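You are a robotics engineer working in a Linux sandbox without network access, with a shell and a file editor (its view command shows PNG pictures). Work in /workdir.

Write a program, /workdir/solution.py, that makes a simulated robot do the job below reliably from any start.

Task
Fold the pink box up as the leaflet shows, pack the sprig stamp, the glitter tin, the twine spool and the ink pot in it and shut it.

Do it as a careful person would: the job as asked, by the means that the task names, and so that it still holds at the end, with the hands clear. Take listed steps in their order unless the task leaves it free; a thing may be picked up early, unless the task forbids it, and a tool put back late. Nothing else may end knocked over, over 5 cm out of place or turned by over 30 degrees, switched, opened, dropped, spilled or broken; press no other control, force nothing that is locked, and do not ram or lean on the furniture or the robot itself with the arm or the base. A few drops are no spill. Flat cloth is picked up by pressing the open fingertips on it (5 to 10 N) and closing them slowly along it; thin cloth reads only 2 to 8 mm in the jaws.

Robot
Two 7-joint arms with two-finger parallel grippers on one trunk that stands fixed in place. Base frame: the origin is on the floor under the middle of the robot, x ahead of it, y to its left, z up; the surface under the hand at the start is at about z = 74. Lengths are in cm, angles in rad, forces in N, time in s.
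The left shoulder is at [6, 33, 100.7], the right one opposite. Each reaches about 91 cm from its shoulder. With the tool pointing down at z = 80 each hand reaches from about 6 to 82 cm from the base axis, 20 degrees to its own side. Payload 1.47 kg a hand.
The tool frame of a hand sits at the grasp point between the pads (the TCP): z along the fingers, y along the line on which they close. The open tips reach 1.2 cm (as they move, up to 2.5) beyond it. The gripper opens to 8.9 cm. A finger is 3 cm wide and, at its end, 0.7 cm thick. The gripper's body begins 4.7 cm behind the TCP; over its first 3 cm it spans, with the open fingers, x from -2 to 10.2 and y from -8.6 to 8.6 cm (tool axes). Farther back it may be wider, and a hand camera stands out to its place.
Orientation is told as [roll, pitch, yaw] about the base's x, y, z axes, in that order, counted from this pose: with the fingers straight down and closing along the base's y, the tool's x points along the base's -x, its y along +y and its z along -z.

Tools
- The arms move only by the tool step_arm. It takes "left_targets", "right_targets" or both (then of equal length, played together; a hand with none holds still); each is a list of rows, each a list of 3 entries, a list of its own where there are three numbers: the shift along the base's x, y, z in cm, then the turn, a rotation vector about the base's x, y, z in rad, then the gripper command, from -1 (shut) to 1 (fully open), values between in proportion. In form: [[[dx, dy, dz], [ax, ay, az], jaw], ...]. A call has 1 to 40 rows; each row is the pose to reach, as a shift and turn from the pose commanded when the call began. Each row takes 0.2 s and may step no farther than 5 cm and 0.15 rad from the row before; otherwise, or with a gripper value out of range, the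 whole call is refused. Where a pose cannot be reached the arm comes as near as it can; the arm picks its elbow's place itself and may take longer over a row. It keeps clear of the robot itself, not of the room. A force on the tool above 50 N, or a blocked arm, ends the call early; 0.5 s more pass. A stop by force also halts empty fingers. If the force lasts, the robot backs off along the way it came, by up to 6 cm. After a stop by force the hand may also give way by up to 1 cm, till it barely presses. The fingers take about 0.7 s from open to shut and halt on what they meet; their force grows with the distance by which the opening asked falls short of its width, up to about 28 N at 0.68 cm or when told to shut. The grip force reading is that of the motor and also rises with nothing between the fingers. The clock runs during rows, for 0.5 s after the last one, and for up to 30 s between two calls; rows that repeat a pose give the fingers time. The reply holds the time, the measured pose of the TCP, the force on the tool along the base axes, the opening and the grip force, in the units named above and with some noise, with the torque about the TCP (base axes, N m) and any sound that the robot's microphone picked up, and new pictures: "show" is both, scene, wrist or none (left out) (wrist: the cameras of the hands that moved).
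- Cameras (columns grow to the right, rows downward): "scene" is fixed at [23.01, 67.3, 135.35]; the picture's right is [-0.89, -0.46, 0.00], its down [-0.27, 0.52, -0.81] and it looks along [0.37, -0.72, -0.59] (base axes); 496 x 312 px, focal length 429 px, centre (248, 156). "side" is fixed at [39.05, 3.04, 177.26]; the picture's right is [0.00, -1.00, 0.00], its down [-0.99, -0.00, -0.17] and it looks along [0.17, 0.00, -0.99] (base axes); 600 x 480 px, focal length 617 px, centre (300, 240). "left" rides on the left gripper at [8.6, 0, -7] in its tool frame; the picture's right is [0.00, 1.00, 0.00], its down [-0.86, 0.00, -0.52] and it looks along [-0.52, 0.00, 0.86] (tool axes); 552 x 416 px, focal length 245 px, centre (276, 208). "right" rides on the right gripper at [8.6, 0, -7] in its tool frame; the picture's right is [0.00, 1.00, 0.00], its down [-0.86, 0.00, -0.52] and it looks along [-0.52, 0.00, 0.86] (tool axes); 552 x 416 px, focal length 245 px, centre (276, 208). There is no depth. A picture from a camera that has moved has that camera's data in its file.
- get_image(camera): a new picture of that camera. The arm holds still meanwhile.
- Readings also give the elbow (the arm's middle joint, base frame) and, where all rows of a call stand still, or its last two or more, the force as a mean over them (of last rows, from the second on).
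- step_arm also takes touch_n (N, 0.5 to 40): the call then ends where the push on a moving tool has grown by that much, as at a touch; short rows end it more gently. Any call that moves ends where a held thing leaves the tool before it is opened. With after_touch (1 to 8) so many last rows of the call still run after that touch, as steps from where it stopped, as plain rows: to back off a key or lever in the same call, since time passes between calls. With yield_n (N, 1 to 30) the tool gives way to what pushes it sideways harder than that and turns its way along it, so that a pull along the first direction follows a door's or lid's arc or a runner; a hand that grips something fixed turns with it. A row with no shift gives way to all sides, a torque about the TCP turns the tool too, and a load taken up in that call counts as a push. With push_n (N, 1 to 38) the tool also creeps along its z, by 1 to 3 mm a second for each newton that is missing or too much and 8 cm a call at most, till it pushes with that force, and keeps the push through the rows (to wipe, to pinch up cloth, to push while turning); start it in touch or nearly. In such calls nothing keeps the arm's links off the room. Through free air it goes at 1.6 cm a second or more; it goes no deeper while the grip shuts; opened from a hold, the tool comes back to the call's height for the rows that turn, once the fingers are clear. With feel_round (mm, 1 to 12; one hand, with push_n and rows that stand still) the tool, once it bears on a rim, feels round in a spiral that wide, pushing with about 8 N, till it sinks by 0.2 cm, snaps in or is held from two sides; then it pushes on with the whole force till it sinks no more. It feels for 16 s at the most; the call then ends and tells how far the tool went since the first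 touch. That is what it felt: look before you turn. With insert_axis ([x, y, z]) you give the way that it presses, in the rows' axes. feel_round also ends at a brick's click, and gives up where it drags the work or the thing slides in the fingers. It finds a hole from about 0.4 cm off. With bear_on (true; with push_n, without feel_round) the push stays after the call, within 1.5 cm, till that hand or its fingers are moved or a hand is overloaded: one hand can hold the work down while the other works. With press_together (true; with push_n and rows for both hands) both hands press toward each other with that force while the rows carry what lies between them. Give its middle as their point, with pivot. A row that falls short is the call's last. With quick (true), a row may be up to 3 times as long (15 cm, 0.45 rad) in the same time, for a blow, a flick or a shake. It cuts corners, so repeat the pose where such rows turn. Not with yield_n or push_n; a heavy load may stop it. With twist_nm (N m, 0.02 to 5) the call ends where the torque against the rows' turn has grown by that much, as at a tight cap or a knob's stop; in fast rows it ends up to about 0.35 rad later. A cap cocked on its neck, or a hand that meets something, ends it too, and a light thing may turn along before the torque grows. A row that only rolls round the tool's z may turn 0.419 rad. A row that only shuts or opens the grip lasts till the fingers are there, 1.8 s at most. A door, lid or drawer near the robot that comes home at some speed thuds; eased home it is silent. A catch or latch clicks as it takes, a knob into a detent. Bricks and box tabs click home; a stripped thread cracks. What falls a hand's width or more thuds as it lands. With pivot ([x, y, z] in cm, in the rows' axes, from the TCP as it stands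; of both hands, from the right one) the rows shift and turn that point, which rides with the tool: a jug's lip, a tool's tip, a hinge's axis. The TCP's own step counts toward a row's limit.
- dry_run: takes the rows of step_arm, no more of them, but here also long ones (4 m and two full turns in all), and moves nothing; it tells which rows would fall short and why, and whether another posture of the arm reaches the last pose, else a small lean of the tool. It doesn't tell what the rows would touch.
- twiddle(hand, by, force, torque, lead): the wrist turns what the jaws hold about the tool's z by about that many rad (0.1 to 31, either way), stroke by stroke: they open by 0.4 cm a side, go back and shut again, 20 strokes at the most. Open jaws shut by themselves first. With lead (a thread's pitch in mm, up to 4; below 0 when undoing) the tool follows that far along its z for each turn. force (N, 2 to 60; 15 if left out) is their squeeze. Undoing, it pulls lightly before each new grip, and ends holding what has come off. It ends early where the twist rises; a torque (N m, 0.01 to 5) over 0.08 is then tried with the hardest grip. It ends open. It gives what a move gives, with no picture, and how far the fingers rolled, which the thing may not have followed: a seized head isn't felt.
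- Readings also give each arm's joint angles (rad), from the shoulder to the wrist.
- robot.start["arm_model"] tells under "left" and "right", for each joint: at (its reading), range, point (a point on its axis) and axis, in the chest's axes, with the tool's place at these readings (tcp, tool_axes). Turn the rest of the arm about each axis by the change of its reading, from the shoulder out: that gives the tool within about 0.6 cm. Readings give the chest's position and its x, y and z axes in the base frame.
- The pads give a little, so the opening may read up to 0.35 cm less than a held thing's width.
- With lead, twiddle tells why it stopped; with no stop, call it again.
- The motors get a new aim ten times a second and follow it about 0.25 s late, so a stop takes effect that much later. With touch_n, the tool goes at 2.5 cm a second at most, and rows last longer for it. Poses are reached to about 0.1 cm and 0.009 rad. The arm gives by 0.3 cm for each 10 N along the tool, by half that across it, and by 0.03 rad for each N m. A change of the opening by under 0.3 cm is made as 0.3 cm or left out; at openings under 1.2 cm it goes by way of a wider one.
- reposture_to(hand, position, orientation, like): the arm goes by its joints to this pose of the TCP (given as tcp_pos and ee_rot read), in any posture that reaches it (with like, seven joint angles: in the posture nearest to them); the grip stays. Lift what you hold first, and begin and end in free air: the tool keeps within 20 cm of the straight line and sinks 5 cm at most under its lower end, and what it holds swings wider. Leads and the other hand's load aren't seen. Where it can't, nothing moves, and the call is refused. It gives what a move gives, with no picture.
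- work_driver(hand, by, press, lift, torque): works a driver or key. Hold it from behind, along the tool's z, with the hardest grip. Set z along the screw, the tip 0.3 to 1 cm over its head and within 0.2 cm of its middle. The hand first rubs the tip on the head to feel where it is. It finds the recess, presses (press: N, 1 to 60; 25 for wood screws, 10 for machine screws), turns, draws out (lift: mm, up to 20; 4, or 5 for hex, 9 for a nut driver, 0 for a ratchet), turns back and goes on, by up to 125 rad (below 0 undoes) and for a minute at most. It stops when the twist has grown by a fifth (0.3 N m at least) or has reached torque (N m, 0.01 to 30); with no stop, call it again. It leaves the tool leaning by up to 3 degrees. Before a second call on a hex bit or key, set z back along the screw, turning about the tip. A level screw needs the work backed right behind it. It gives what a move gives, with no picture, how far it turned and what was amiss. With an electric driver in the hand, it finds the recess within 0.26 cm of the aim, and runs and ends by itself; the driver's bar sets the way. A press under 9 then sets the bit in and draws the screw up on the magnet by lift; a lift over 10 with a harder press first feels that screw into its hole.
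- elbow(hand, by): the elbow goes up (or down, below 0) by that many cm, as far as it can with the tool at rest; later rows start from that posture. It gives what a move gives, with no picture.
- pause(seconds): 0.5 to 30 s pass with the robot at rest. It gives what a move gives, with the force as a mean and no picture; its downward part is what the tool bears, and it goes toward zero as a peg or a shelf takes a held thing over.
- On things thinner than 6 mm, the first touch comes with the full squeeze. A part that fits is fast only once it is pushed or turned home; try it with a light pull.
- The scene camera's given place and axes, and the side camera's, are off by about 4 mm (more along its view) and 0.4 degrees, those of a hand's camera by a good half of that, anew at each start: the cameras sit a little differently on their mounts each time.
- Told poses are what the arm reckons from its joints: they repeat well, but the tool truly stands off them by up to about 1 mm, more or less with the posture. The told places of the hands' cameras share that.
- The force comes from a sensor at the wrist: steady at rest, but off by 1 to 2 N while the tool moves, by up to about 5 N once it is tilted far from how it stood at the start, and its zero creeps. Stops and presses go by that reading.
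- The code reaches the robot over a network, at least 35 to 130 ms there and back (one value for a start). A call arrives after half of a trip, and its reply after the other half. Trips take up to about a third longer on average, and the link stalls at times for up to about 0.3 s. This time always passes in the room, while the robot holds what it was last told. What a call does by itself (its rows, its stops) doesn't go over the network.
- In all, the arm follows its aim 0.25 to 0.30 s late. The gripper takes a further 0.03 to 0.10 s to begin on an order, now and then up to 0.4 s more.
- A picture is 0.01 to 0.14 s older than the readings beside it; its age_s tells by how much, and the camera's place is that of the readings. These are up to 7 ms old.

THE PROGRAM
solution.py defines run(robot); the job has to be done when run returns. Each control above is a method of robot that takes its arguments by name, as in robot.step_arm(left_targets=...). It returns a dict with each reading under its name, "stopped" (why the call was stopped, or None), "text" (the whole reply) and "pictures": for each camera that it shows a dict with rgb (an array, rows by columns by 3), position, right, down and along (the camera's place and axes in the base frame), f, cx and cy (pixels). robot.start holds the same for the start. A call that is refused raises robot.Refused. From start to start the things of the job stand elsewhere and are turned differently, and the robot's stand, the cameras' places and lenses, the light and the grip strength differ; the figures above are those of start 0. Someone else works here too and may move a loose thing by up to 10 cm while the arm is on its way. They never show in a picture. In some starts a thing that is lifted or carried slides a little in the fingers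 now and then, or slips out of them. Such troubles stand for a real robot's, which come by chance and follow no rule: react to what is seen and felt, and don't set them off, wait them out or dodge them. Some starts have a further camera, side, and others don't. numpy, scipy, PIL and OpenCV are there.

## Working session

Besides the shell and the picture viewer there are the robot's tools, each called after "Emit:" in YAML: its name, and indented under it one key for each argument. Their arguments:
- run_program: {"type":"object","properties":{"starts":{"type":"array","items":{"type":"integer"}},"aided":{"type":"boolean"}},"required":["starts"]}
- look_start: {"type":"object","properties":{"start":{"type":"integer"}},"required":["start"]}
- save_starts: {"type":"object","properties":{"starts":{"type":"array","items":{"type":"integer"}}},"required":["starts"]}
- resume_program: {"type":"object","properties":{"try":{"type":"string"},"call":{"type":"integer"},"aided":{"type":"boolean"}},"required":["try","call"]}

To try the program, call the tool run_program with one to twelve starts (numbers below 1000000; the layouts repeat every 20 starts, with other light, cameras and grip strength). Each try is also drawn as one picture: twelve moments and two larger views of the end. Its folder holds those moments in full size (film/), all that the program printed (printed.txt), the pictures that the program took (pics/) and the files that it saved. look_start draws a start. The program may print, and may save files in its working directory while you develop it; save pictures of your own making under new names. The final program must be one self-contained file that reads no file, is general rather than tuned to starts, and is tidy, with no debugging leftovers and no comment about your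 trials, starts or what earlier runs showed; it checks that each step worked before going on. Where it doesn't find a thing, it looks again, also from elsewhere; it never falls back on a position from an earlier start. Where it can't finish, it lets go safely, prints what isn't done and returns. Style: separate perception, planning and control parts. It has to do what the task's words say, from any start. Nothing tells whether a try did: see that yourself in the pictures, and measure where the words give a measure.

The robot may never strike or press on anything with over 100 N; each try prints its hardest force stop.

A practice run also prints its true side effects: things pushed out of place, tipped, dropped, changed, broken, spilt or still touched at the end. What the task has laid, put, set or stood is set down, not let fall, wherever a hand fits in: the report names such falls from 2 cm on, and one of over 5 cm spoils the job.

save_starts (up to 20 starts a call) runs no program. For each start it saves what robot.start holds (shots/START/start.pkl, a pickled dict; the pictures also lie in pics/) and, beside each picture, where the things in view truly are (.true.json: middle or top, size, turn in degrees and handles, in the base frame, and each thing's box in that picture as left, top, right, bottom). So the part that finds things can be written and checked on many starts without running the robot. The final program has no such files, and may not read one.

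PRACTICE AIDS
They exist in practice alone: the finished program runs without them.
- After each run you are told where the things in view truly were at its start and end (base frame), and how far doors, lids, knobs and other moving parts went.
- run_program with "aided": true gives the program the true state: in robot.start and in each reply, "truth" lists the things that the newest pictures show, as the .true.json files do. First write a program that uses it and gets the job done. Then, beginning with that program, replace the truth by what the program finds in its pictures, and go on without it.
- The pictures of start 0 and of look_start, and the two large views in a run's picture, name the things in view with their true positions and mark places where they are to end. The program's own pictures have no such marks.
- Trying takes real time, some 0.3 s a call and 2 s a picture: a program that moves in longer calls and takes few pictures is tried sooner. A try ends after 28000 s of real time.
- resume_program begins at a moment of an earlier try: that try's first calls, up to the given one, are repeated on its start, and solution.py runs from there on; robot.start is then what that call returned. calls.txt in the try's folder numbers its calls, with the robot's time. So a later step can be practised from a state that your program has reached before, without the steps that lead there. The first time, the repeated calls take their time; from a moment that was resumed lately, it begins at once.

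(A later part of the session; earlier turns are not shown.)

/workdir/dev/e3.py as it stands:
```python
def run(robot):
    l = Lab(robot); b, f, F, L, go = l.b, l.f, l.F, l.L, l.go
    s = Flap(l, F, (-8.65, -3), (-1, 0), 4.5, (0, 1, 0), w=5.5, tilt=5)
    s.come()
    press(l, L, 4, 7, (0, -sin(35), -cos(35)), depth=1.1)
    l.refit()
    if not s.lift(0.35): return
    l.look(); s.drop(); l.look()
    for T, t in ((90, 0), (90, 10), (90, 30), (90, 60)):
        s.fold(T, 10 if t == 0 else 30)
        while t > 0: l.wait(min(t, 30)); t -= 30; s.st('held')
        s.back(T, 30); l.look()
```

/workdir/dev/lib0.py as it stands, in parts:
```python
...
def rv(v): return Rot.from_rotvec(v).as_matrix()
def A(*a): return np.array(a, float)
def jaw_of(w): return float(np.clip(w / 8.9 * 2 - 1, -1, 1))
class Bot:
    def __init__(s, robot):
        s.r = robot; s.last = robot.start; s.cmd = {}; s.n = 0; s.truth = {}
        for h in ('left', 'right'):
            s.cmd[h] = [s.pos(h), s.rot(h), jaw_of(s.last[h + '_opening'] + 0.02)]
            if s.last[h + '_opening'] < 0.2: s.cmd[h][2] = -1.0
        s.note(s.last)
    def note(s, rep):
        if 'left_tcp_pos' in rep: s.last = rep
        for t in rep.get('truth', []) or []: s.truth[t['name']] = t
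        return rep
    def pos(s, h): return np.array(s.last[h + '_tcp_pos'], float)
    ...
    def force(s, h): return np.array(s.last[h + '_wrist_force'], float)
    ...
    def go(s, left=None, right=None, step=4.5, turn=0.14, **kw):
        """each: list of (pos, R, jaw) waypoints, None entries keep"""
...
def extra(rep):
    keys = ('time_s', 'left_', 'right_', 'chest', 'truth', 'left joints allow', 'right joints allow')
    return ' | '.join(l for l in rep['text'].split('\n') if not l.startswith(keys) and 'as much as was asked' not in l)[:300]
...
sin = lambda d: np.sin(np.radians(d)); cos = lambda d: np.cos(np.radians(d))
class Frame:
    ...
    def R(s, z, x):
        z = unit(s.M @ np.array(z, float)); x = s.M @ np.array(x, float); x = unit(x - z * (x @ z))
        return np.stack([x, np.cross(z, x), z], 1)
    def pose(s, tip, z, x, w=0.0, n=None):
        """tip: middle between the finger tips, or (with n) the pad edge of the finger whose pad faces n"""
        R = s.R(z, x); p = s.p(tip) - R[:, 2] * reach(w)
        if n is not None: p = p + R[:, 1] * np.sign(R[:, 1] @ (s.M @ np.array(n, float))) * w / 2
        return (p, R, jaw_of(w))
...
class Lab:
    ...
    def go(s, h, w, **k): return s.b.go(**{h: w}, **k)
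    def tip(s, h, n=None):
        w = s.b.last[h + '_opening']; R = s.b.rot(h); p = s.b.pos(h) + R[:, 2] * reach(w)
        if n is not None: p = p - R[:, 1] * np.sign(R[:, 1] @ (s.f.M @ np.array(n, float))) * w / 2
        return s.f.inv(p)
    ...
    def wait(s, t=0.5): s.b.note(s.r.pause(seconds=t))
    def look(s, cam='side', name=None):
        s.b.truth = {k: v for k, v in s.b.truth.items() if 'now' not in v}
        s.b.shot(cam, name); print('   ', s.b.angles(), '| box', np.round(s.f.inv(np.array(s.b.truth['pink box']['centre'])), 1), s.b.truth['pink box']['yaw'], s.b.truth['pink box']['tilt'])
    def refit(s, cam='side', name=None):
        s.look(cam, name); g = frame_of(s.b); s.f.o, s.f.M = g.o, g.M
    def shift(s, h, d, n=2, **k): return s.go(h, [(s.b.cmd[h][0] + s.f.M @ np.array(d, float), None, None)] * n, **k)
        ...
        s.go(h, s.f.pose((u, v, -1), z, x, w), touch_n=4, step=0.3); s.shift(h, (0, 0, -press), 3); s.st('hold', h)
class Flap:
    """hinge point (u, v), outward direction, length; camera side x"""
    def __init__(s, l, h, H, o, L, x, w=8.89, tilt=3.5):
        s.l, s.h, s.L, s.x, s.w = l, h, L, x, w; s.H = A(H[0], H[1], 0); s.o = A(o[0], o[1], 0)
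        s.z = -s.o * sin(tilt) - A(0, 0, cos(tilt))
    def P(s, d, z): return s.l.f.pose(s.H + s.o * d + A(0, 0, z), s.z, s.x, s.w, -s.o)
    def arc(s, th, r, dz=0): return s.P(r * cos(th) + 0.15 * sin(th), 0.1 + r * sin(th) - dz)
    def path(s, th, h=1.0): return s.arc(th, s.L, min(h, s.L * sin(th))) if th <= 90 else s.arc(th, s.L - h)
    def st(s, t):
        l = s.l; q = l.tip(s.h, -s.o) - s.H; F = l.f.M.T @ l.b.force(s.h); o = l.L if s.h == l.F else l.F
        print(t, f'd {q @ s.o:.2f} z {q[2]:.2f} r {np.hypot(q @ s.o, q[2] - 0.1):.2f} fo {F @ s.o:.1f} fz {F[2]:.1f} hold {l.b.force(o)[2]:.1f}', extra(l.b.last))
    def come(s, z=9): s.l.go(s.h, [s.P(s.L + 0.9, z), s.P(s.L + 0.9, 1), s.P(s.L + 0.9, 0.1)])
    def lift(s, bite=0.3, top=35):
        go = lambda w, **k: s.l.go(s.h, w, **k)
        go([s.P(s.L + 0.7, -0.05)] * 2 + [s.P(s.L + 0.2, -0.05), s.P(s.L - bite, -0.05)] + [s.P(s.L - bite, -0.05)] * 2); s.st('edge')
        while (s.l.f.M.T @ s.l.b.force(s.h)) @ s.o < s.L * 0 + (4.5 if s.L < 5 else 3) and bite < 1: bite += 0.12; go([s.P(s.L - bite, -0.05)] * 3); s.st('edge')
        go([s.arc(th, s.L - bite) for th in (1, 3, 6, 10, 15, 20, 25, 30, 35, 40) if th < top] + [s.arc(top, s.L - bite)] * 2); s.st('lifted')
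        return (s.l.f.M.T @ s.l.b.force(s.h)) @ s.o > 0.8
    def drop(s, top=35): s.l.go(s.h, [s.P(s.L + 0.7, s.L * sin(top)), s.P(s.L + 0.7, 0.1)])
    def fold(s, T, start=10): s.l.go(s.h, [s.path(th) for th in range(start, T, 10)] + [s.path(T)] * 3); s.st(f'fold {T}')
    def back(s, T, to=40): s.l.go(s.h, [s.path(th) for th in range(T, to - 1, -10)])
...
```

Emit:
run_program:
  starts: [1]
  aided: true

```text
start 1: the program ran to its end; ended at 13 s after 6 calls; force stops 0; side effects: kit box is still touched; kit box back is still touched; picture: runs/010_start1/film.png
truly, at the start (base frame, cm): pink box middle [50.2, 6.5, 74.1], turned 174.0 degrees; sprig stamp middle [46.7, -33.4, 75.1], turned 28.0 degrees; pink box inside top [50.2, 6.4, 74.3], turned 174.0 degrees; glitter tin middle [70.8, 35.1, 75.0], turned -50.0 degrees; twine spool middle [65.7, -11.8, 75.0], turned -30.0 degrees; ink pot middle [83.6, 27.0, 75.0], turned -155.0 degrees; pink box left lid wing middle [57.9, -15.0, 74.1], turned to 0.0 degrees (shut 90.0, open 0.0); pink box lid flap middle [47.1, -23.1, 74.1], turned to 0.0 degrees (shut 90.0, open 0.0); pink box lid middle [48.1, -13.7, 74.1], turned to 0.0 degrees (shut 90.0, open 0.0); pink box right front ear middle [40.5, 18.3, 74.1], turned to -0.0 degrees (shut 90.0, open 0.0); pink box inner wall middle [51.9, 22.0, 74.1], turned to 0.0 degrees (shut 90.0, open 0.0); pink box left back ear middle [60.0, -4.9, 74.1], turned to 0.0 degrees (shut 90.0, open 0.0); pink box wall top middle [51.6, 19.5, 74.1], turned to -0.0 degrees (shut 90.0, open 0.0); pink box front wall middle [51.3, 16.9, 74.1], turned to -0.0 degrees (shut 90.0, open 0.0); pink box back wall middle [49.1, -3.8, 74.1], turned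 to -0.0 degrees (shut 90.0, open 0.0); pink box right lid wing middle [38.2, -12.9, 74.1], turned to 0.0 degrees (shut 90.0, open 0.0)
truly, at the end (base frame, cm): pink box middle [50.6, 6.8, 74.1], turned 174.0 degrees; sprig stamp middle [46.7, -33.4, 75.1], turned 28.0 degrees; pink box inside top [50.6, 6.6, 74.3], turned 174.0 degrees; glitter tin middle [70.8, 35.1, 75.0], turned -50.0 degrees; twine spool middle [65.7, -11.8, 75.0], turned -30.0 degrees; ink pot middle [83.6, 27.0, 75.0], turned -155.0 degrees; pink box back wall middle [49.4, -3.6, 74.1], turned to 0.0 degrees (shut 90.0, open 0.0); pink box right side middle [39.7, 8.0, 74.2], turned to 0.5 degrees (shut 90.0, open 0.0); pink box left back ear middle [60.2, -4.7, 74.2], turned to 1.1 degrees (shut 90.0, open 0.0); pink box right front ear middle [40.9, 18.6, 74.2], turned to -0.0 degrees (shut 90.0, open 0.0); pink box left side middle [61.4, 5.6, 74.2], turned to 0.0 degrees (shut 90.0, open 0.0); pink box lid middle [48.3, -13.4, 74.2], turned to 0.0 degrees (shut 90.0, open 0.0); pink box front wall middle [51.7, 17.2, 74.2], turned to 0.0 degrees (shut 90.0, open 0.0); pink box left lid wing middle [58.1, -14.8, 74.2], turned to 0.0 degrees (shut 90.0, open 0.0); pink box right back ear middle [38.6, -2.3, 74.2], turned to 0.7 degrees (shut 90.0, open 0.0); pink box wall top middle [52.0, 19.7, 74.2], turned to -0.0 degrees (shut 90.0, open 0.0)
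truly, parts that move: pink box left lid wing turns from 90 (shut) to 0 (open) degrees: 0 at the start, 0 to 0 on the way, 0 at the end; pink box lid flap turns from 90 (shut) to 0 (open) degrees: 0 at the start, 0 to 0 on the way, 0 at the end; pink box lid turns from 90 (shut) to 0 (open) degrees: 0 at the start, 0 to 0 on the way, 0 at the end; pink box right front ear turns from 90 (shut) to 0 (open) degrees: -0 at the start, -0 to -0 on the way, -0 at the end; pink box inner wall turns from 90 (shut) to 0 (open) degrees: 0 at the start, 0 to 0 on the way, 0 at the end; pink box left back ear turns from 90 (shut) to 0 (open) degrees: 0 at the start, 0 to 1.1 on the way, 1.1 at the end; pink box wall top turns from 90 (shut) to 0 (open) degrees: -0 at the start, -0 to -0 on the way, -0 at the end; pink box front wall turns from 90 (shut) to 0 (open) degrees: -0 at the start, -0 to -0 on the way, 0 at the end
hold tip [4.1  6.81 0.4 ] f [-4.   4.7 20.8] other [0.4 0.2 0.2] 
     | box [ 0.1 -0.2  0.1] 174.0 0
edge d 4.44 z 0.08 r 4.44 fo 3.6 fz 3.8 hold 20.2 
edge d 4.38 z 0.08 r 4.38 fo 5.3 fz 4.8 hold 19.9 
lifted d 3.42 z 2.45 r 4.15 fo -0.2 fz 0.1 hold 19.5
```

```bash
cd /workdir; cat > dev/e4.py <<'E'
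def run(robot):
    l = Lab(robot); b, f, F, L, go = l.b, l.f, l.F, l.L, l.go
    pickle.dump(robot.start['arm_model'], open('model.pkl', 'wb'))
    for (u, v, z, x) in ((0, -23, DN, X), (8, -22, (0, sin(35), -cos(35)), X), (-6, -22, DN, (0, 1, 0))):
        P = f.pose((u, v, 0), z, x)
        go(F, [f.pose((u, v, 6), z, x)] + [f.pose((u, v, 1), z, x)] * 3)
        for d in ((0, 0, -0.3), (0, 0, -0.6), (0, 0, -1.0), (0.4, 0, -1), (0, 0, -1), (-0.4, 0, -1), (0, 0, -1), (0, 0.4, -1), (0, 0, -1), (0, -0.4, -1), (0, 0, -1), (0, 0, -0.5), (0, 0, 0.5)):
            go(F, [(P[0] + A(*d), P[1], -1)] * 3)
            if u == 0: print(d, b.pos(F) - P[0], b.force(F), b.last[F + '_moment'])
        go(F, f.pose((u, v, 6), z, x))
E
cat dev/lib0.py dev/e4.py > solution.py
```

```text
(no output)
```

Emit:
run_program:
  starts: [1]
  aided: true

```text
start 1: the program ran to its end; ended at 63 s after 45 calls; force stops 3, the hardest at 54 N; side effects: none; picture: runs/011_start1/film.png
truly, at the start (base frame, cm): pink box middle [50.2, 6.5, 74.1], turned 174.0 degrees; sprig stamp middle [46.7, -33.4, 75.1], turned 28.0 degrees; pink box inside top [50.2, 6.4, 74.3], turned 174.0 degrees; glitter tin middle [70.8, 35.1, 75.0], turned -50.0 degrees; twine spool middle [65.7, -11.8, 75.0], turned -30.0 degrees; ink pot middle [83.6, 27.0, 75.0], turned -155.0 degrees; pink box left lid wing middle [57.9, -15.0, 74.1], turned to 0.0 degrees (shut 90.0, open 0.0); pink box lid flap middle [47.1, -23.1, 74.1], turned to 0.0 degrees (shut 90.0, open 0.0); pink box lid middle [48.1, -13.7, 74.1], turned to 0.0 degrees (shut 90.0, open 0.0); pink box right front ear middle [40.5, 18.3, 74.1], turned to -0.0 degrees (shut 90.0, open 0.0); pink box inner wall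 middle [51.9, 22.0, 74.1], turned to 0.0 degrees (shut 90.0, open 0.0); pink box left back ear middle [60.0, -4.9, 74.1], turned to 0.0 degrees (shut 90.0, open 0.0); pink box wall top middle [51.6, 19.5, 74.1], turned to -0.0 degrees (shut 90.0, open 0.0); pink box front wall middle [51.3, 16.9, 74.1], turned to -0.0 degrees (shut 90.0, open 0.0); pink box back wall middle [49.1, -3.8, 74.1], turned to -0.0 degrees (shut 90.0, open 0.0); pink box right lid wing middle [38.2, -12.9, 74.1], turned to 0.0 degrees (shut 90.0, open 0.0)
truly, at the end (base frame, cm): pink box middle [50.2, 6.5, 74.1], turned 174.0 degrees; sprig stamp middle [46.7, -33.4, 75.1], turned 28.0 degrees; pink box inside top [50.2, 6.4, 74.3], turned 174.0 degrees; glitter tin middle [70.8, 35.1, 75.0], turned -50.0 degrees; twine spool middle [65.7, -11.8, 75.0], turned -30.0 degrees; ink pot middle [83.6, 27.0, 75.0], turned -155.0 degrees; pink box inner wall middle [51.9, 22.0, 74.1], turned to 0.0 degrees (shut 90.0, open 0.0); pink box wall top middle [51.6, 19.5, 74.1], turned to -0.0 degrees (shut 90.0, open 0.0); pink box right front ear middle [40.5, 18.3, 74.1], turned to -0.0 degrees (shut 90.0, open 0.0); pink box front wall middle [51.3, 16.9, 74.1], turned to -0.0 degrees (shut 90.0, open 0.0); pink box left front ear middle [62.2, 16.0, 74.1], turned to -0.0 degrees (shut 90.0, open 0.0); pink box right side middle [39.4, 7.7, 74.1], turned to 0.0 degrees (shut 90.0, open 0.0); pink box left lid wing middle [57.9, -15.0, 74.1], turned to 0.0 degrees (shut 90.0, open 0.0); pink box lid flap middle [47.1, -23.1, 74.1], turned to 0.0 degrees (shut 90.0, open 0.0); pink box lid middle [48.1, -13.7, 74.1], turned to 0.0 degrees (shut 90.0, open 0.0); pink box left side middle [61.1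, 5.4, 74.1], turned to 0.0 degrees (shut 90.0, open 0.0)
truly, parts that move: pink box left lid wing turns from 90 (shut) to 0 (open) degrees: 0 at the start, 0 to 0 on the way, 0 at the end; pink box lid flap turns from 90 (shut) to 0 (open) degrees: 0 at the start, 0 to 0 on the way, 0 at the end; pink box lid turns from 90 (shut) to 0 (open) degrees: 0 at the start, 0 to 0 on the way, 0 at the end; pink box right front ear turns from 90 (shut) to 0 (open) degrees: -0 at the start, -0 to -0 on the way, -0 at the end; pink box inner wall turns from 90 (shut) to 0 (open) degrees: 0 at the start, 0 to 0 on the way, 0 at the end; pink box left back ear turns from 90 (shut) to 0 (open) degrees: 0 at the start, 0 to 0 on the way, 0 at the end; pink box wall top turns from 90 (shut) to 0 (open) degrees: -0 at the start, -0 to -0 on the way, -0 at the end; pink box front wall turns from 90 (shut) to 0 (open) degrees: -0 at the start, -0 to -0 on the way, -0 at the end
  stopped: stopped in row 3 (left hand): the force on the tool passed its limit at 50 N (the readings are from after the stop); the commanded pose is now the measured one
(0, 0, -0.3) [-0.   -0.07  0.03] [ 0.5 -0.1  0.8] [0.04, 0.03, 0.0]
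(0, 0, -0.6) [-0.01 -0.08  0.03] [-5.6  0.3 14.7] [0.02, 0.25, 0.03]
(0, 0, -1.0) [-0.01 -0.09  0.02] [-10.    1.2  24.7] [0.05, 0.31, 0.04]
(0.4, 0, -1) [-0.   -0.09  0.02] [-19.7   2.9  31.7] [0.06, 0.24, 0.05]
(0, 0, -1) [-0.   -0.09  0.02] [-10.1   1.4  24.8] [0.06, 0.31, 0.03]
(-0.4, 0, -1) [-0.01 -0.08  0.03] [-1.2  0.3 20.4] [0.05, 0.37, 0.0]
(0, 0, -1) [-0.   -0.09  0.02] [-10.9   1.9  27.2] [0.05, 0.32, 0.02]
(0, 0.4, -1) [-0.   -0.06  0.02] [-8.  -3.4 23.4] [-0.05, 0.33, 0.15]
(0, 0, -1) [-0.   -0.09  0.02] [-9.9  1.7 24.7] [0.04, 0.29, -0.01]
(0, -0.4, -1) [-0.02 -0.09  0.03] [-9.8  6.3 25.3] [0.19, 0.25, -0.09]
(0, 0, -1) [-0.01 -0.05  0.03] [-10.    2.2  25. ] [0.07, 0.26, 0.02]
(0, 0, -0.5) [-0.01 -0.04  0.03] [-5.9  0.9 15.2] [0.05, 0.17, 0.01]
(0, 0, 0.5) [-0.01  0.03  0.42] [ 0.1 -0.1  0.1] [0.02, 0.01, 0.0]
  stopped: stopped in row 3 (left hand): the force on the tool passed its limit at 50 N (the readings are from after the stop); the commanded pose is now the measured one
  stopped: stopped in row 3 (left hand): the force on the tool passed its limit at 54 N (the readings are from after the stop); the commanded pose is now the measured one
```

```bash
cd /workdir; cat > dev/kin.py <<'E'
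import pickle,numpy as np,json,glob
from scipy.spatial.transform import Rotation as Rot
np.set_printoptions(precision=3,suppress=True,linewidth=160)
M=pickle.load(open('/workdir/shots/1/start.pkl','rb'))['arm_model']
def fk(h,q):
    m=M[h]; R=np.eye(3); t=np.zeros(3); P=[];Z=[]
    for p,a,q0,qi in zip(m['point'],m['axis'],m['at'],q):
        p=R@p+t; a=R@a; a/=np.linalg.norm(a); P.append(p); Z.append(a)
        r=Rot.from_rotvec(a*(qi-q0)).as_matrix(); R=r@R; t=r@(t-p)+p
    tcp=R@m['tcp']+t; P=np.array(P);Z=np.array(Z)
    J=np.vstack([np.cross(Z,tcp-P).T,Z.T])
    return tcp+[0,0,100.7],R@np.array(m['tool_axes']).T,J,P+[0,0,100.7]
if __name__=='__main__':
    Aa=[];B=[];E=[]
    for fn in glob.glob('/workdir/runs/*/log.jsonl'):
        for ln in open(fn):
            d=json.loads(ln); p,R,J,_=fk(d['h'],d['q']); E.append(p-d['p'])
            if np.linalg.norm(d['f'])<3: continue
            tau=J.T@np.r_[d['f'],np.array(d['m'])*100]
            e=np.r_[np.array(d['p'])-d['cp'],Rot.from_matrix(np.array(d['r'])@np.array(d['cr']).T).as_rotvec()]
            W=np.array([1,1,1,20,20,20])
            Aa.append(J*tau*W[:,None]);B.append(e*W)
    print('fk err',np.mean(E,0),np.std(E,0),len(Aa))
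    from scipy.optimize import nnls
    x,_=nnls(np.vstack(Aa),np.hstack(B)); print('Nm/rad',1/(x+1e-12)/100)
    print('res',(np.vstack(Aa)@x-np.hstack(B)).reshape(-1,6).std(0),np.array(B).std(0))
    for h in M: print(h,fk(h,np.zeros(7))[:2],fk(h,np.zeros(7))[3])
E
python3 dev/kin.py
```

```text
fk err [ 0.024  0.027 -0.024] [0.036 0.036 0.029] 36
Nm/rad [8.288e+02 3.320e+02 6.208e+02 1.430e+03 1.127e+02 3.659e+02 1.000e+10]
res [0.116 0.149 0.224 0.091 0.07  0.068] [0.225 0.176 0.281 0.088 0.106 0.047]
left (array([ -4.113,  32.997, 188.928]), array([[-1.,  0.,  0.],
       [-0., -1., -0.],
       [ 0., -0.,  1.]])) [[  6.     33.    100.7  ]
 [  6.     33.    100.7  ]
 [  6.006  33.004 130.003]
 [ 11.249  33.004 129.995]
 [  3.492  33.004 164.245]
 [  3.492  33.004 164.245]
 [ -4.11   33.    173.948]]
right (array([ -4.104, -33.002, 188.929]), array([[-1.,  0., -0.],
       [-0., -1., -0.],
       [-0., -0.,  1.]])) [[  6.    -33.    100.7  ]
 [  6.    -33.    100.7  ]
 [  6.003 -33.001 130.002]
 [ 11.249 -32.996 129.999]
 [  3.495 -33.002 164.251]
 [  3.495 -33.002 164.251]
 [ -4.107 -32.999 173.949]]
```

```bash
cd /workdir; python3 - <<'E'
import sys; sys.path.insert(0,'dev')
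from kin import *
np.set_printoptions(precision=2)
for fn in sorted(glob.glob('/workdir/runs/*/log.jsonl')):
    for ln in open(fn):
        d=json.loads(ln); p,R,J,_=fk(d['h'],d['q'])
        if np.linalg.norm(d['f'])<3: continue
        tau=J.T@np.r_[d['f'],np.array(d['m'])*100]/100
        e=np.r_[np.array(d['p'])-d['cp'],Rot.from_matrix(np.array(d['r'])@np.array(d['cr']).T).as_rotvec()*100]
        print(d['h'][0],np.array(d['f']),e,tau)
E
```

```text
r [-4.5 -4.2 20.8] [ 0.1   0.17  1.1   0.4  -1.15  0.61] [-0.55 -4.62  7.12 -2.35 -0.09 -2.17  0.02]
l [-3.5  0.7  3.8] [-0.25  0.    0.1   0.06  0.52 -0.22] [ 0.52 -0.65  0.53  0.72  0.05  0.67  0.02]
l [-5.2  1.   4.8] [-0.28  0.02  0.09  0.09  0.82 -0.22] [ 0.79 -0.75  0.83  1.24  0.07  1.04  0.02]
l [-5.6  0.3 14.7] [-0.01 -0.08  0.63  0.    0.   -0.3 ] [ 0.03  3.25  2.24 -1.24  0.38  0.3   0.03]
l [-10.    1.2  24.7] [-0.01 -0.09  1.02  0.2  -0.02 -0.3 ] [-0.24  5.58  3.45 -1.98  0.55  0.64  0.04]
l [-19.7   2.9  31.7] [-0.4  -0.09  1.02  0.42  0.16 -0.3 ] [-0.69  6.37  3.4   0.53  0.94  2.33  0.05]
l [-10.1   1.4  24.8] [-0.   -0.09  1.02  0.2  -0.02 -0.3 ] [-0.32  5.6   3.4  -1.96  0.54  0.68  0.03]
l [-1.2  0.3 20.4] [ 0.39 -0.08  1.03 -0.03 -0.3  -0.3 ] [-0.1   5.53  3.64 -4.88  0.14 -0.94 -0.  ]
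l [-10.9   1.9  27.2] [-0.   -0.09  1.02  0.2  -0.02 -0.3 ] [-0.52  6.25  3.61 -2.31  0.54  0.73  0.02]
l [-8.  -3.4 23.4] [-0.   -0.46  1.02 -0.52 -0.14 -0.5 ] [ 1.72  4.53  5.55 -1.96  0.99 -0.35  0.15]
l [-9.9  1.7 24.7] [-0.   -0.09  1.02  0.2  -0.02 -0.5 ] [-0.43  5.64  3.34 -2.08  0.48  0.65 -0.01]
l [-9.8  6.3 25.3] [-0.02  0.31  1.03  0.7  -0.08 -0.1 ] [-2.49  6.81  1.25 -2.9  -0.07  1.3  -0.09]
l [-10.    2.2  25. ] [-0.01 -0.05  1.03  0.2  -0.02 -0.1 ] [-0.69  5.82  3.14 -2.22  0.44  0.71  0.02]
l [-5.9  0.9 15.2] [-0.01 -0.04  0.53  0.    0.   -0.1 ] [-0.22  3.47  2.13 -1.35  0.3   0.35  0.01]
l [-3.8  2.3 10.1] [ 0.    0.08  0.52 -0.13 -0.19 -0.1 ] [-1.13  2.11  3.64 -0.28  0.95  0.11  0.07]
l [-6.8  3.7 15.3] [ 0.    0.1   0.8  -0.41  0.04 -0.1 ] [-1.76  3.14  5.24 -0.11  1.45  0.47  0.1 ]
l [-9.9  5.  22. ] [ 0.01  0.13  1.17 -0.73 -0.12 -0.3 ] [-2.35  4.39  7.56  0.06  2.17  0.74  0.16]
l [-12.9   5.2  23.2] [-0.1   0.07  1.17 -0.61  0.07 -0.6 ] [-2.26  4.46  7.54  1.01  2.41  1.45  0.08]
l [-2.2  2.6 19.8] [ 0.29  0.07  1.18 -0.76 -0.42 -0.5 ] [-1.22  4.3   8.63 -1.4   1.89 -0.91  0.07]
l [ 7.4  0.2 16.5] [ 0.66  0.08  1.19 -0.86 -1.32  0.4 ] [-0.47  4.07  9.7  -3.78  1.4  -3.3   0.11]
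l [-1.6  2.3 19.3] [ 0.28  0.08  1.17 -0.76 -0.42  0.2 ] [-1.25  4.15  8.57 -1.61  1.91 -1.14  0.2 ]
l [-1.  -2.6 18.9] [ 0.28 -0.31  1.17 -1.26 -0.37 -0.1 ] [ 1.37  2.96  9.62  0.2   2.63 -1.38  0.24]
l [-2.2  2.4 19.6] [ 0.28  0.08  1.17 -0.96 -0.4  -0.1 ] [-1.21  4.18  8.6  -1.39  1.94 -0.98  0.14]
l [-5.8  8.3 21.1] [ 0.29  0.46  1.18 -0.25 -0.38  0.1 ] [-4.2   5.48  7.23 -2.53  1.36 -0.02  0.06]
l [-2.1  2.7 19.5] [ 0.28  0.07  1.17 -0.76 -0.42 -0.1 ] [-1.37  4.22  8.49 -1.52  1.9  -0.98  0.14]
l [ 2.   1.1 11.1] [ 0.28  0.06  0.69 -0.56 -0.44  0.  ] [-0.68  2.67  5.6  -1.83  0.97 -1.36  0.08]
l [-7.8  3.  21.4] [0.02 0.01 0.64 0.24 0.38 0.02] [-0.96  3.23  1.69 -1.77  0.33  0.59  0.04]
l [-10.8   4.1  29.8] [0.05 0.01 1.03 0.27 0.67 0.02] [-1.26  4.51  2.44 -2.43  0.43  0.86  0.01]
l [-4.3  0.3 28.4] [ 0.28 -0.07  1.04 -0.1  -0.89 -0.28] [ 0.02  4.35  4.29 -5.15  0.31 -1.16  0.03]
l [ 1.1 -0.8 25.2] [ 0.64 -0.06  1.04 -0.17 -1.59 -0.28] [ 0.28  4.25  4.57 -7.06  0.04 -2.28  0.  ]
l [-5.2  0.6 29.1] [ 0.29 -0.07  1.04 -0.08 -0.7  -0.28] [-0.08  4.4   4.24 -4.9   0.35 -0.99  0.04]
l [-3.9 -6.2 27.4] [ 0.28 -0.46  1.04 -0.1  -0.89 -0.28] [ 2.52  2.87  6.79 -4.39  0.8  -2.16  0.17]
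l [-3.8  0.1 28.2] [ 0.28 -0.07  1.04 -0.1  -0.89 -0.28] [ 0.1   4.31  4.42 -5.33  0.28 -1.29  0.01]
l [-5.4  7.4 30.3] [ 0.3   0.33  1.04  0.14 -0.52 -0.28] [-2.67  5.99  1.75 -5.81 -0.2   0.02 -0.15]
l [-4.4  0.4 28.6] [ 0.28 -0.07  1.04 -0.1  -0.89 -0.28] [ 0.    4.36  4.36 -5.19  0.29 -1.19  0.01]
l [ 1.  -1.7 13.6] [ 0.26 -0.06  0.54 -0.11 -0.99 -0.28] [ 0.67  2.03  3.1  -3.88  0.08 -1.55 -0.02]
```

```bash
cd /workdir; cat > dev/fitc.py <<'E'
import sys; sys.path.insert(0,'/workdir/dev')
from kin import *
from scipy.optimize import nnls
Aa=[];B=[]
for fn in sorted(glob.glob('/workdir/runs/*/log.jsonl')):
    for ln in open(fn):
        d=json.loads(ln); p,R,J,_=fk(d['h'],d['q']); f=np.array(d['f'])
        if np.linalg.norm(f)<3: continue
        tau=J.T@np.r_[f,np.array(d['m'])*100]; z=R[:,2]
        e=np.array(d['p'])-d['cp']
        Aa.append(np.c_[J[:3]*tau,z*(z@f),f-z*(z@f),[0,0,f[2]]]);B.append(e)
for cols in ([0,1,2,3,4,5],[0,1,2,3,4,5,7,8],[0,1,2,3,4,5,7,8,9]):
    a=np.vstack(Aa)[:,cols]; x,_=nnls(a,np.hstack(B)); print(1/(x[:6]+1e-12)/100,x[6:],'res',(a@x-np.hstack(B)).reshape(-1,3).std(0),len(B))
E
python3 dev/fitc.py
```

```text
[1054.484  261.18   627.735 2181.536  116.262  272.727] [] res [0.126 0.162 0.225] 36
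[1.247e+03 1.211e+03 7.497e+02 8.136e+02 1.000e+10 1.000e+10] [0.027 0.023] res [0.039 0.038 0.046] 36
[1.247e+03 1.211e+03 7.497e+02 8.136e+02 1.000e+10 1.000e+10] [0.027 0.023 0.   ] res [0.039 0.038 0.046] 36
```

```bash
cd /workdir
python3 - <<'E'
s=open('dev/lib0.py').read()
s=s[:s.index('class Flap:')]
s=s.replace("""class Bot:
    def __init__(s, robot):
""","""def fk(m, q):
    R = np.eye(3); t = np.zeros(3); P = []; Z = []
    for p, a, q0, qi in zip(m['point'], m['axis'], m['at'], q):
        p = R @ p + t; a = R @ a; a /= np.linalg.norm(a); P.append(p); Z.append(a)
        r = rv(a * (qi - q0)); R = r @ R; t = r @ (t - p) + p
    tcp = R @ m['tcp'] + t; P = np.array(P); Z = np.array(Z)
    return tcp + [0, 0, 100.7], R @ np.array(m['tool_axes']).T, np.vstack([np.cross(Z, tcp - P).T, Z.T])
class Bot:
    def give(s, h):
        J = fk(s.model[h], s.last[h + '_joint angles'])[2][:3, :4]
        return J @ np.diag(0.01 / A(1250, 1200, 750, 810)) @ J.T + 0.025 * np.eye(3)
    def __init__(s, robot):
        s.model = robot.start.get('arm_model') or pickle.load(open('/workdir/shots/1/start.pkl', 'rb'))['arm_model']
""")
s+='''
def loaded(l, h, pose, F): return (pose[0] - l.b.give(h) @ (l.f.M @ np.array(F, float)), pose[1], pose[2])
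class Flap:
    """hinge point (u, v), outward direction, length; camera side x"""
    def __init__(s, l, h, H, o, L, x, w=8.89, tilt=3.5):
        s.l, s.h, s.L, s.x, s.w = l, h, L, x, w; s.H = A(H[0], H[1], 0); s.o = A(o[0], o[1], 0)
        s.z = -s.o * sin(tilt) - A(0, 0, cos(tilt))
    def P(s, d, z, fo=0, fz=0):
        p = s.l.f.pose(s.H + s.o * d + A(0, 0, z), s.z, s.x, s.w, -s.o)
        return loaded(s.l, s.h, p, s.o * fo + A(0, 0, fz)) if fo or fz else p
    def arc(s, th, r, dz=0, N=0): return s.P(r * cos(th) + 0.15 * sin(th), 0.1 + r * sin(th) - dz, N * cos(th), N * sin(th))
    def path(s, th, h=1.0): return s.arc(th, s.L, min(h, s.L * sin(th))) if th <= 90 else s.arc(th, s.L - h)
    def st(s, t):
        l = s.l; q = l.tip(s.h, -s.o) - s.H; F = l.f.M.T @ l.b.force(s.h); o = l.L if s.h == l.F else l.F
        print(t, f'd {q @ s.o:.2f} z {q[2]:.2f} r {np.hypot(q @ s.o, q[2] - 0.1):.2f} fo {F @ s.o:.1f} fz {F[2]:.1f} hold', np.round(l.f.M.T @ l.b.force(o), 1), extra(l.b.last))
    def fo(s): return (s.l.f.M.T @ s.l.b.force(s.h)) @ s.o
    def come(s, z=9): s.l.go(s.h, [s.P(s.L + 0.9, z), s.P(s.L + 0.9, 1.5), s.P(s.L + 0.9, 0.7), s.P(s.L + 0.9, 0.35)])
    def lift(s, N=6, top=35):
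        go = lambda w, **k: s.l.go(s.h, w, **k)
        go([s.P(s.L + 0.8, 0.15), s.P(s.L + 0.7, 0.05, 0, 1), s.P(s.L + 0.3, 0.05, 1, 1), s.P(s.L, 0.05, 1, 1), s.P(s.L, 0.05, N / 2, 1)] + [s.P(s.L, 0.05, N + 1, 1)] * 3); s.st('edge')
        e = 0
        while s.fo() < N and e < 0.8: e += max(0.1, (N + 1 - s.fo()) * 0.06); go([s.P(s.L - e, 0.05, N + 1, 1)] * 3); s.st('edge')
        go([s.arc(th, s.L - e, 0, N) for th in (1, 3, 6, 10, 15, 20, 25, 30, 35, 40) if th < top] + [s.arc(top, s.L - e, 0, N)] * 2); s.st('lifted')
        return s.fo() > 0.8
    def drop(s, top=35): s.l.go(s.h, [s.P(s.L + 0.7, s.L * sin(top)), s.P(s.L + 0.7, 0.8), s.P(s.L + 0.7, 0.3)])
    def fold(s, T, start=10): s.l.go(s.h, [s.path(th) for th in range(start, T, 10)] + [s.path(T)] * 3); s.st(f'fold {T}')
    def back(s, T, to=40): s.l.go(s.h, [s.path(th) for th in range(T, to - 1, -10)])
def press(l, h, u, v, z, x=X, w=0.0, N=20, top=7, at=0.3):
    zz = at + 0.17 * abs(np.hypot(z[0], z[1]) / np.linalg.norm(z)) / 0.55
    P = lambda k: l.f.pose((u, v, k), z, x, w)
    l.go(h, [P(top), P(zz + 1.5), P(zz + 0.7), P(zz + 0.3)])
    l.go(h, [P(zz + 0.1)] + [loaded(l, h, P(zz), (0, 0, N * k)) for k in (0.1, 0.3, 0.6, 1, 1, 1)]); l.st('hold', h)
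'''
open('dev/lib0.py','w').write(s)
s=open('dev/e3.py').read()
s=s.replace("depth=1.1","N=20").replace("s.lift(0.35)","s.lift(6)")
open('dev/e3.py','w').write(s)
E
cat dev/lib0.py dev/e3.py > solution.py
```

```text
(no output)
```

Emit:
run_program:
  starts: [1]
  aided: true

```text
start 1: the program ran to its end; ended at 18 s after 9 calls; force stops 0; side effects: kit box is still touched; kit box back is still touched; picture: runs/012_start1/film.png
truly, at the start (base frame, cm): pink box middle [50.2, 6.5, 74.1], turned 174.0 degrees; sprig stamp middle [46.7, -33.4, 75.1], turned 28.0 degrees; pink box inside top [50.2, 6.4, 74.3], turned 174.0 degrees; glitter tin middle [70.8, 35.1, 75.0], turned -50.0 degrees; twine spool middle [65.7, -11.8, 75.0], turned -30.0 degrees; ink pot middle [83.6, 27.0, 75.0], turned -155.0 degrees; pink box left lid wing middle [57.9, -15.0, 74.1], turned to 0.0 degrees (shut 90.0, open 0.0); pink box lid flap middle [47.1, -23.1, 74.1], turned to 0.0 degrees (shut 90.0, open 0.0); pink box lid middle [48.1, -13.7, 74.1], turned to 0.0 degrees (shut 90.0, open 0.0); pink box right front ear middle [40.5, 18.3, 74.1], turned to -0.0 degrees (shut 90.0, open 0.0); pink box inner wall middle [51.9, 22.0, 74.1], turned to 0.0 degrees (shut 90.0, open 0.0); pink box left back ear middle [60.0, -4.9, 74.1], turned to 0.0 degrees (shut 90.0, open 0.0); pink box wall top middle [51.6, 19.5, 74.1], turned to -0.0 degrees (shut 90.0, open 0.0); pink box front wall middle [51.3, 16.9, 74.1], turned to -0.0 degrees (shut 90.0, open 0.0); pink box back wall middle [49.1, -3.8, 74.1], turned to -0.0 degrees (shut 90.0, open 0.0); pink box right lid wing middle [38.2, -12.9, 74.1], turned to 0.0 degrees (shut 90.0, open 0.0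)
truly, at the end (base frame, cm): pink box middle [50.5, 6.5, 74.1], turned 173.0 degrees; sprig stamp middle [46.7, -33.4, 75.1], turned 28.0 degrees; pink box inside top [50.5, 6.3, 74.3], turned 173.0 degrees; glitter tin middle [70.8, 35.1, 75.0], turned -50.0 degrees; twine spool middle [65.7, -11.8, 75.0], turned -30.0 degrees; ink pot middle [83.6, 27.0, 75.0], turned -155.0 degrees; pink box back wall middle [49.2, -3.9, 74.2], turned to 0.1 degrees (shut 90.0, open 0.0); pink box right side middle [39.6, 7.8, 74.2], turned to 0.0 degrees (shut 90.0, open 0.0); pink box left back ear middle [60.0, -5.1, 74.2], turned to 1.3 degrees (shut 90.0, open 0.0); pink box right front ear middle [40.9, 18.4, 74.2], turned to -0.0 degrees (shut 90.0, open 0.0); pink box left side middle [61.3, 5.2, 74.2], turned to 0.0 degrees (shut 90.0, open 0.0); pink box lid middle [48.0, -13.7, 74.2], turned to -0.1 degrees (shut 90.0, open 0.0); pink box front wall middle [51.7, 16.8, 74.2], turned to -0.0 degrees (shut 90.0, open 0.0); pink box left lid wing middle [57.8, -15.2, 74.2], turned to 0.0 degrees (shut 90.0, open 0.0); pink box right back ear middle [38.4, -2.5, 74.2], turned to 1.4 degrees (shut 90.0, open 0.0); pink box wall top middle [52.1, 19.4, 74.2], turned to 0.1 degrees (shut 90.0, open 0.0)
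truly, parts that move: pink box left lid wing turns from 90 (shut) to 0 (open) degrees: 0 at the start, 0 to 0 on the way, 0 at the end; pink box lid flap turns from 90 (shut) to 0 (open) degrees: 0 at the start, 0 to 0 on the way, 0 at the end; pink box lid turns from 90 (shut) to 0 (open) degrees: 0 at the start, -0.1 to 0 on the way, -0.1 at the end; pink box right front ear turns from 90 (shut) to 0 (open) degrees: -0 at the start, -0 to -0 on the way, -0 at the end; pink box inner wall turns from 90 (shut) to 0 (open) degrees: 0 at the start, 0 to 0 on the way, 0 at the end; pink box left back ear turns from 90 (shut) to 0 (open) degrees: 0 at the start, 0 to 1.3 on the way, 1.3 at the end; pink box wall top turns from 90 (shut) to 0 (open) degrees: -0 at the start, -0 to 0.1 on the way, 0.1 at the end; pink box front wall turns from 90 (shut) to 0 (open) degrees: -0 at the start, -0 to -0 on the way, -0 at the end
hold tip [4.02 7.04 0.41] f [ 0.8 -1.6 17.4] other [0.1 0.2 0.1] 
     | box [-0.   0.1  0.1] 174.0 0
edge d 4.42 z 0.11 r 4.42 fo 3.6 fz 0.1 hold [ 1.  -1.3 17.3] 
edge d 4.29 z 0.09 r 4.29 fo 5.7 fz 0.3 hold [ 1.3 -1.2 17.1] 
edge d 4.26 z 0.08 r 4.26 fo 5.9 fz 1.1 hold [ 1.4 -1.4 17. ] 
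edge d 4.22 z 0.08 r 4.22 fo 6.8 fz 1.6 hold [ 1.6 -0.9 17.1] 
lifted d 3.21 z 2.45 r 3.98 fo -0.1 fz 0.1 hold [ 1.7 -0.8 17.1]
```

```bash
cd /workdir; pip list 2>/dev/null | head -30
cat > dev/e5.py <<'E'
def ear_pose(l, h, sgn, v, th, x, e=3.0, d=4.35, w=8.89, lean=0, roll=0, N=0):
    """pad edge on the outer edge of the ear of side sgn, which stands at th degrees"""
    dd = A(sgn * cos(th), 0, sin(th)); ee = A(-sgn * sin(th), 0, cos(th))
    tip = A(sgn * 8.65, v, 0.15) + dd * d + ee * e
    z = A(-sgn * sin(roll), -np.sign(v) * sin(lean), -cos(roll) * cos(lean))
    p = l.f.pose(tip, z, x, w, (-sgn, 0, 0))
    return loaded(l, h, p, dd * N) if N else p
def run(robot):
    l = Lab(robot); b, f, F, L, go = l.b, l.f, l.F, l.L, l.go
    s = Flap(l, F, (0, -8.15), (0, -1), 9.4, X)
    s.come()
    press(l, L, 0, 3, (0, -sin(30), -cos(30)), N=15)
    l.refit()
    s.lift(4, 25); l.look(); s.drop(25); l.look()
    l.shift(L, (0, 0, 6)); l.shift(F, (0, 0, 8))
    press(l, F, 0, -5, (0, sin(35), -cos(35)), N=15, top=9)
    s = Flap(l, L, (-11.9, 7.82), (0, 1), 5.15, X)
    s.come(); l.refit()
    if not s.lift(3): return
    s.drop(); s.fold(165); s.back(165, 60); l.look()
    go(L, s.P(4, 9))
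    E = lambda th, **k: ear_pose(l, L, -1, 7.82, th, (0, -1, 0), **k)
    go(L, [E(0, d=5.3, e=9), E(0, d=5.3)])
    for T, t, S in ((90, 0, 0), (90, 10, 30), (90, 30, 30), (90, 60, 30)):
        go(L, [E(th, N=2) for th in range(S, T, 10)] + [E(T, N=3)] * 3); l.st('up', L, (1, 0, 0))
        if t == 0: l.look(L, 'd1')
        while t > 0: l.wait(min(t, 30)); t -= 30; l.st('held', L, (1, 0, 0))
        go(L, [E(th, d=4.5) for th in range(T, 29, -10)]); l.look(L)
E
cat dev/lib0.py dev/e5.py > solution.py
```

```text
(no output)
```

Emit:
run_program:
  starts: [1]
  aided: true

```text
start 1: the program ran to its end; ended at 29 s after 17 calls; force stops 0; side effects: kit box is still touched; picture: runs/013_start1/film.png
truly, at the start (base frame, cm): pink box middle [50.2, 6.5, 74.1], turned 174.0 degrees; sprig stamp middle [46.7, -33.4, 75.1], turned 28.0 degrees; pink box inside top [50.2, 6.4, 74.3], turned 174.0 degrees; glitter tin middle [70.8, 35.1, 75.0], turned -50.0 degrees; twine spool middle [65.7, -11.8, 75.0], turned -30.0 degrees; ink pot middle [83.6, 27.0, 75.0], turned -155.0 degrees; pink box left lid wing middle [57.9, -15.0, 74.1], turned to 0.0 degrees (shut 90.0, open 0.0); pink box lid flap middle [47.1, -23.1, 74.1], turned to 0.0 degrees (shut 90.0, open 0.0); pink box lid middle [48.1, -13.7, 74.1], turned to 0.0 degrees (shut 90.0, open 0.0); pink box right front ear middle [40.5, 18.3, 74.1], turned to -0.0 degrees (shut 90.0, open 0.0); pink box inner wall middle [51.9, 22.0, 74.1], turned to 0.0 degrees (shut 90.0, open 0.0); pink box left back ear middle [60.0, -4.9, 74.1], turned to 0.0 degrees (shut 90.0, open 0.0); pink box wall top middle [51.6, 19.5, 74.1], turned to -0.0 degrees (shut 90.0, open 0.0); pink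 box front wall middle [51.3, 16.9, 74.1], turned to -0.0 degrees (shut 90.0, open 0.0); pink box back wall middle [49.1, -3.8, 74.1], turned to -0.0 degrees (shut 90.0, open 0.0); pink box right lid wing middle [38.2, -12.9, 74.1], turned to 0.0 degrees (shut 90.0, open 0.0)
truly, at the end (base frame, cm): pink box middle [50.2, 6.4, 74.1], turned 174.0 degrees; sprig stamp middle [46.7, -33.4, 75.1], turned 28.0 degrees; pink box inside top [50.1, 6.2, 74.3], turned 174.0 degrees; glitter tin middle [70.8, 35.1, 75.0], turned -50.0 degrees; twine spool middle [65.7, -11.8, 75.0], turned -30.0 degrees; ink pot middle [83.6, 27.0, 75.0], turned -155.0 degrees; pink box front wall middle [51.3, 16.8, 74.2], turned to 0.0 degrees (shut 90.0, open 0.0); pink box right back ear middle [38.2, -2.7, 74.3], turned to 3.3 degrees (shut 90.0, open 0.0); pink box wall top middle [51.6, 19.4, 74.2], turned to 0.0 degrees (shut 90.0, open 0.0); pink box right side middle [39.3, 7.6, 74.2], turned to 0.0 degrees (shut 90.0, open 0.0); pink box inner wall middle [51.9, 21.9, 74.2], turned to 0.3 degrees (shut 90.0, open 0.0); pink box left front ear middle [62.2, 15.8, 74.2], turned to 0.0 degrees (shut 90.0, open 0.0); pink box right front ear middle [40.5, 18.2, 74.2], turned to 0.0 degrees (shut 90.0, open 0.0); pink box left side middle [61.0, 5.2, 74.2], turned to 0.0 degrees (shut 90.0, open 0.0); pink box back wall middle [49.0, -3.9, 74.1], turned to 0.0 degrees (shut 90.0, open 0.0); pink box right lid wing middle [38.1, -13.0, 74.2], turned to 0.0 degrees (shut 90.0, open 0.0)
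truly, parts that move: pink box left lid wing turns from 90 (shut) to 0 (open) degrees: 0 at the start, 0 to 0 on the way, 0 at the end; pink box lid flap turns from 90 (shut) to 0 (open) degrees: 0 at the start, 0 to 0 on the way, 0 at the end; pink box lid turns from 90 (shut) to 0 (open) degrees: 0 at the start, 0 to 0 on the way, 0 at the end; pink box right front ear turns from 90 (shut) to 0 (open) degrees: -0 at the start, -0 to -0 on the way, 0 at the end; pink box inner wall turns from 90 (shut) to 0 (open) degrees: 0 at the start, 0 to 0.3 on the way, 0.3 at the end; pink box left back ear turns from 90 (shut) to 0 (open) degrees: 0 at the start, 0 to 0 on the way, 0 at the end; pink box wall top turns from 90 (shut) to 0 (open) degrees: -0 at the start, -0 to -0 on the way, 0 at the end; pink box front wall turns from 90 (shut) to 0 (open) degrees: -0 at the start, -0 to -0 on the way, 0 at the end
hold tip [-0.01  2.98  0.42] f [-0.5 -0.7 12.6] other [ 0.1  0.1 -0.1] 
     | box [ 0.  -0.1  0.1] 174.0 0
edge d 9.34 z 0.05 r 9.34 fo 5.6 fz 0.2 hold [-1.1  1.5 13.8] 
lifted d 8.26 z 4.03 r 9.15 fo -0.0 fz 0.1 hold [-1.1  1.4 13.8] 
     | box [0.  0.1 0.1] 174.0 0
     | box [0.  0.1 0.1] 174.0 0
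hold tip [ 0.02 -4.96  0.44] f [-0.7  1.4 13.1] other [-0.4  0.1  0.4] 
     | box [-0.1  0.2  0.1] 174.0 0
edge d 5.13 z 0.04 r 5.13 fo 3.6 fz 0.0 hold [-0.8  0.3 13.2] 
lifted d 4.20 z 3.02 r 5.12 fo -0.1 fz 0.2 hold [-0.8  0.2 13.1]
```

```bash
cd /workdir; python3 - <<'E'
import pickle,numpy as np
from PIL import Image
p=pickle.load(open('runs/002_start1/a1.pkl','rb'))[0]
for (x,y) in ((100,89),(450,90)):
    d=p['along']+p['right']*(x-276)/p['f']+p['down']*(y-208)/p['f']; print(p['position']+d*(74-p['position'][2])/d[2])
im=Image.open('runs/002_start1/a1.png'); a=np.asarray(im.crop((110,240,210,360))).astype(float)
Image.fromarray(np.clip(a*2.5,0,255).astype('u1')).resize((600,720),Image.BICUBIC).save('v/m.png')
E
cat > dev/e6.py <<'E'
def run(robot):
    l = Lab(robot, Frame(A(0, 0), np.pi)); b, f, go = l.b, l.f, l.go; h = 'left'
    f.M = np.eye(3)
    for name, z, w, n, off in (('pad', A(sin(5), 0, -cos(5)), 8.89, (1, 0, 0), 0), ('outer', A(0, 0, -1), 0.0, None, 0.7)):
        P = lambda x, k, F=(0, 0, 0): loaded(l, h, f.pose((x - off, 32, k), z, (0, -1, 0), w, n), F)
        go(h, [P(33, 8), P(33, 1), P(33, 0), P(33, -0.5)])
        go(h, P(38, -0.5), touch_n=4, step=0.3); x0 = l.tip(h, n)[0] + off; print(name, 'edge', x0)
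        for k in ((-0.5, -0.35, -0.25, -0.15, -0.1, -0.05, 0.0) if n else (-2.5, -1.5, -0.8, -0.4, -0.2, -0.1, 0)):
            go(h, [P(x0 - 1.2, k)] * 2 + [P(x0 - 0.6, k), P(x0 - 0.2, k)] + [P(x0 + 0.05, k, (-3, 0, 0))] * 3)
            a = l.tip(h, n), b.force(h)
            go(h, [P(x0 + 0.05, k + 0.15, (-3, 0, 0))] * 3)
            print(k, a[0][[0, 2]] - [x0 - off, 0], a[1][[0, 2]], ' up:', l.tip(h, n)[[0, 2]] - [x0 - off, 0], b.force(h)[[0, 2]])
        go(h, [P(x0 - 1.5, 0), P(x0 - 1.5, 8)])
E
cat dev/lib0.py dev/e6.py > solution.py
```

```text
[35.6141399  -4.95419946 74.        ]
[35.73821536 29.86865516 74.        ]
```

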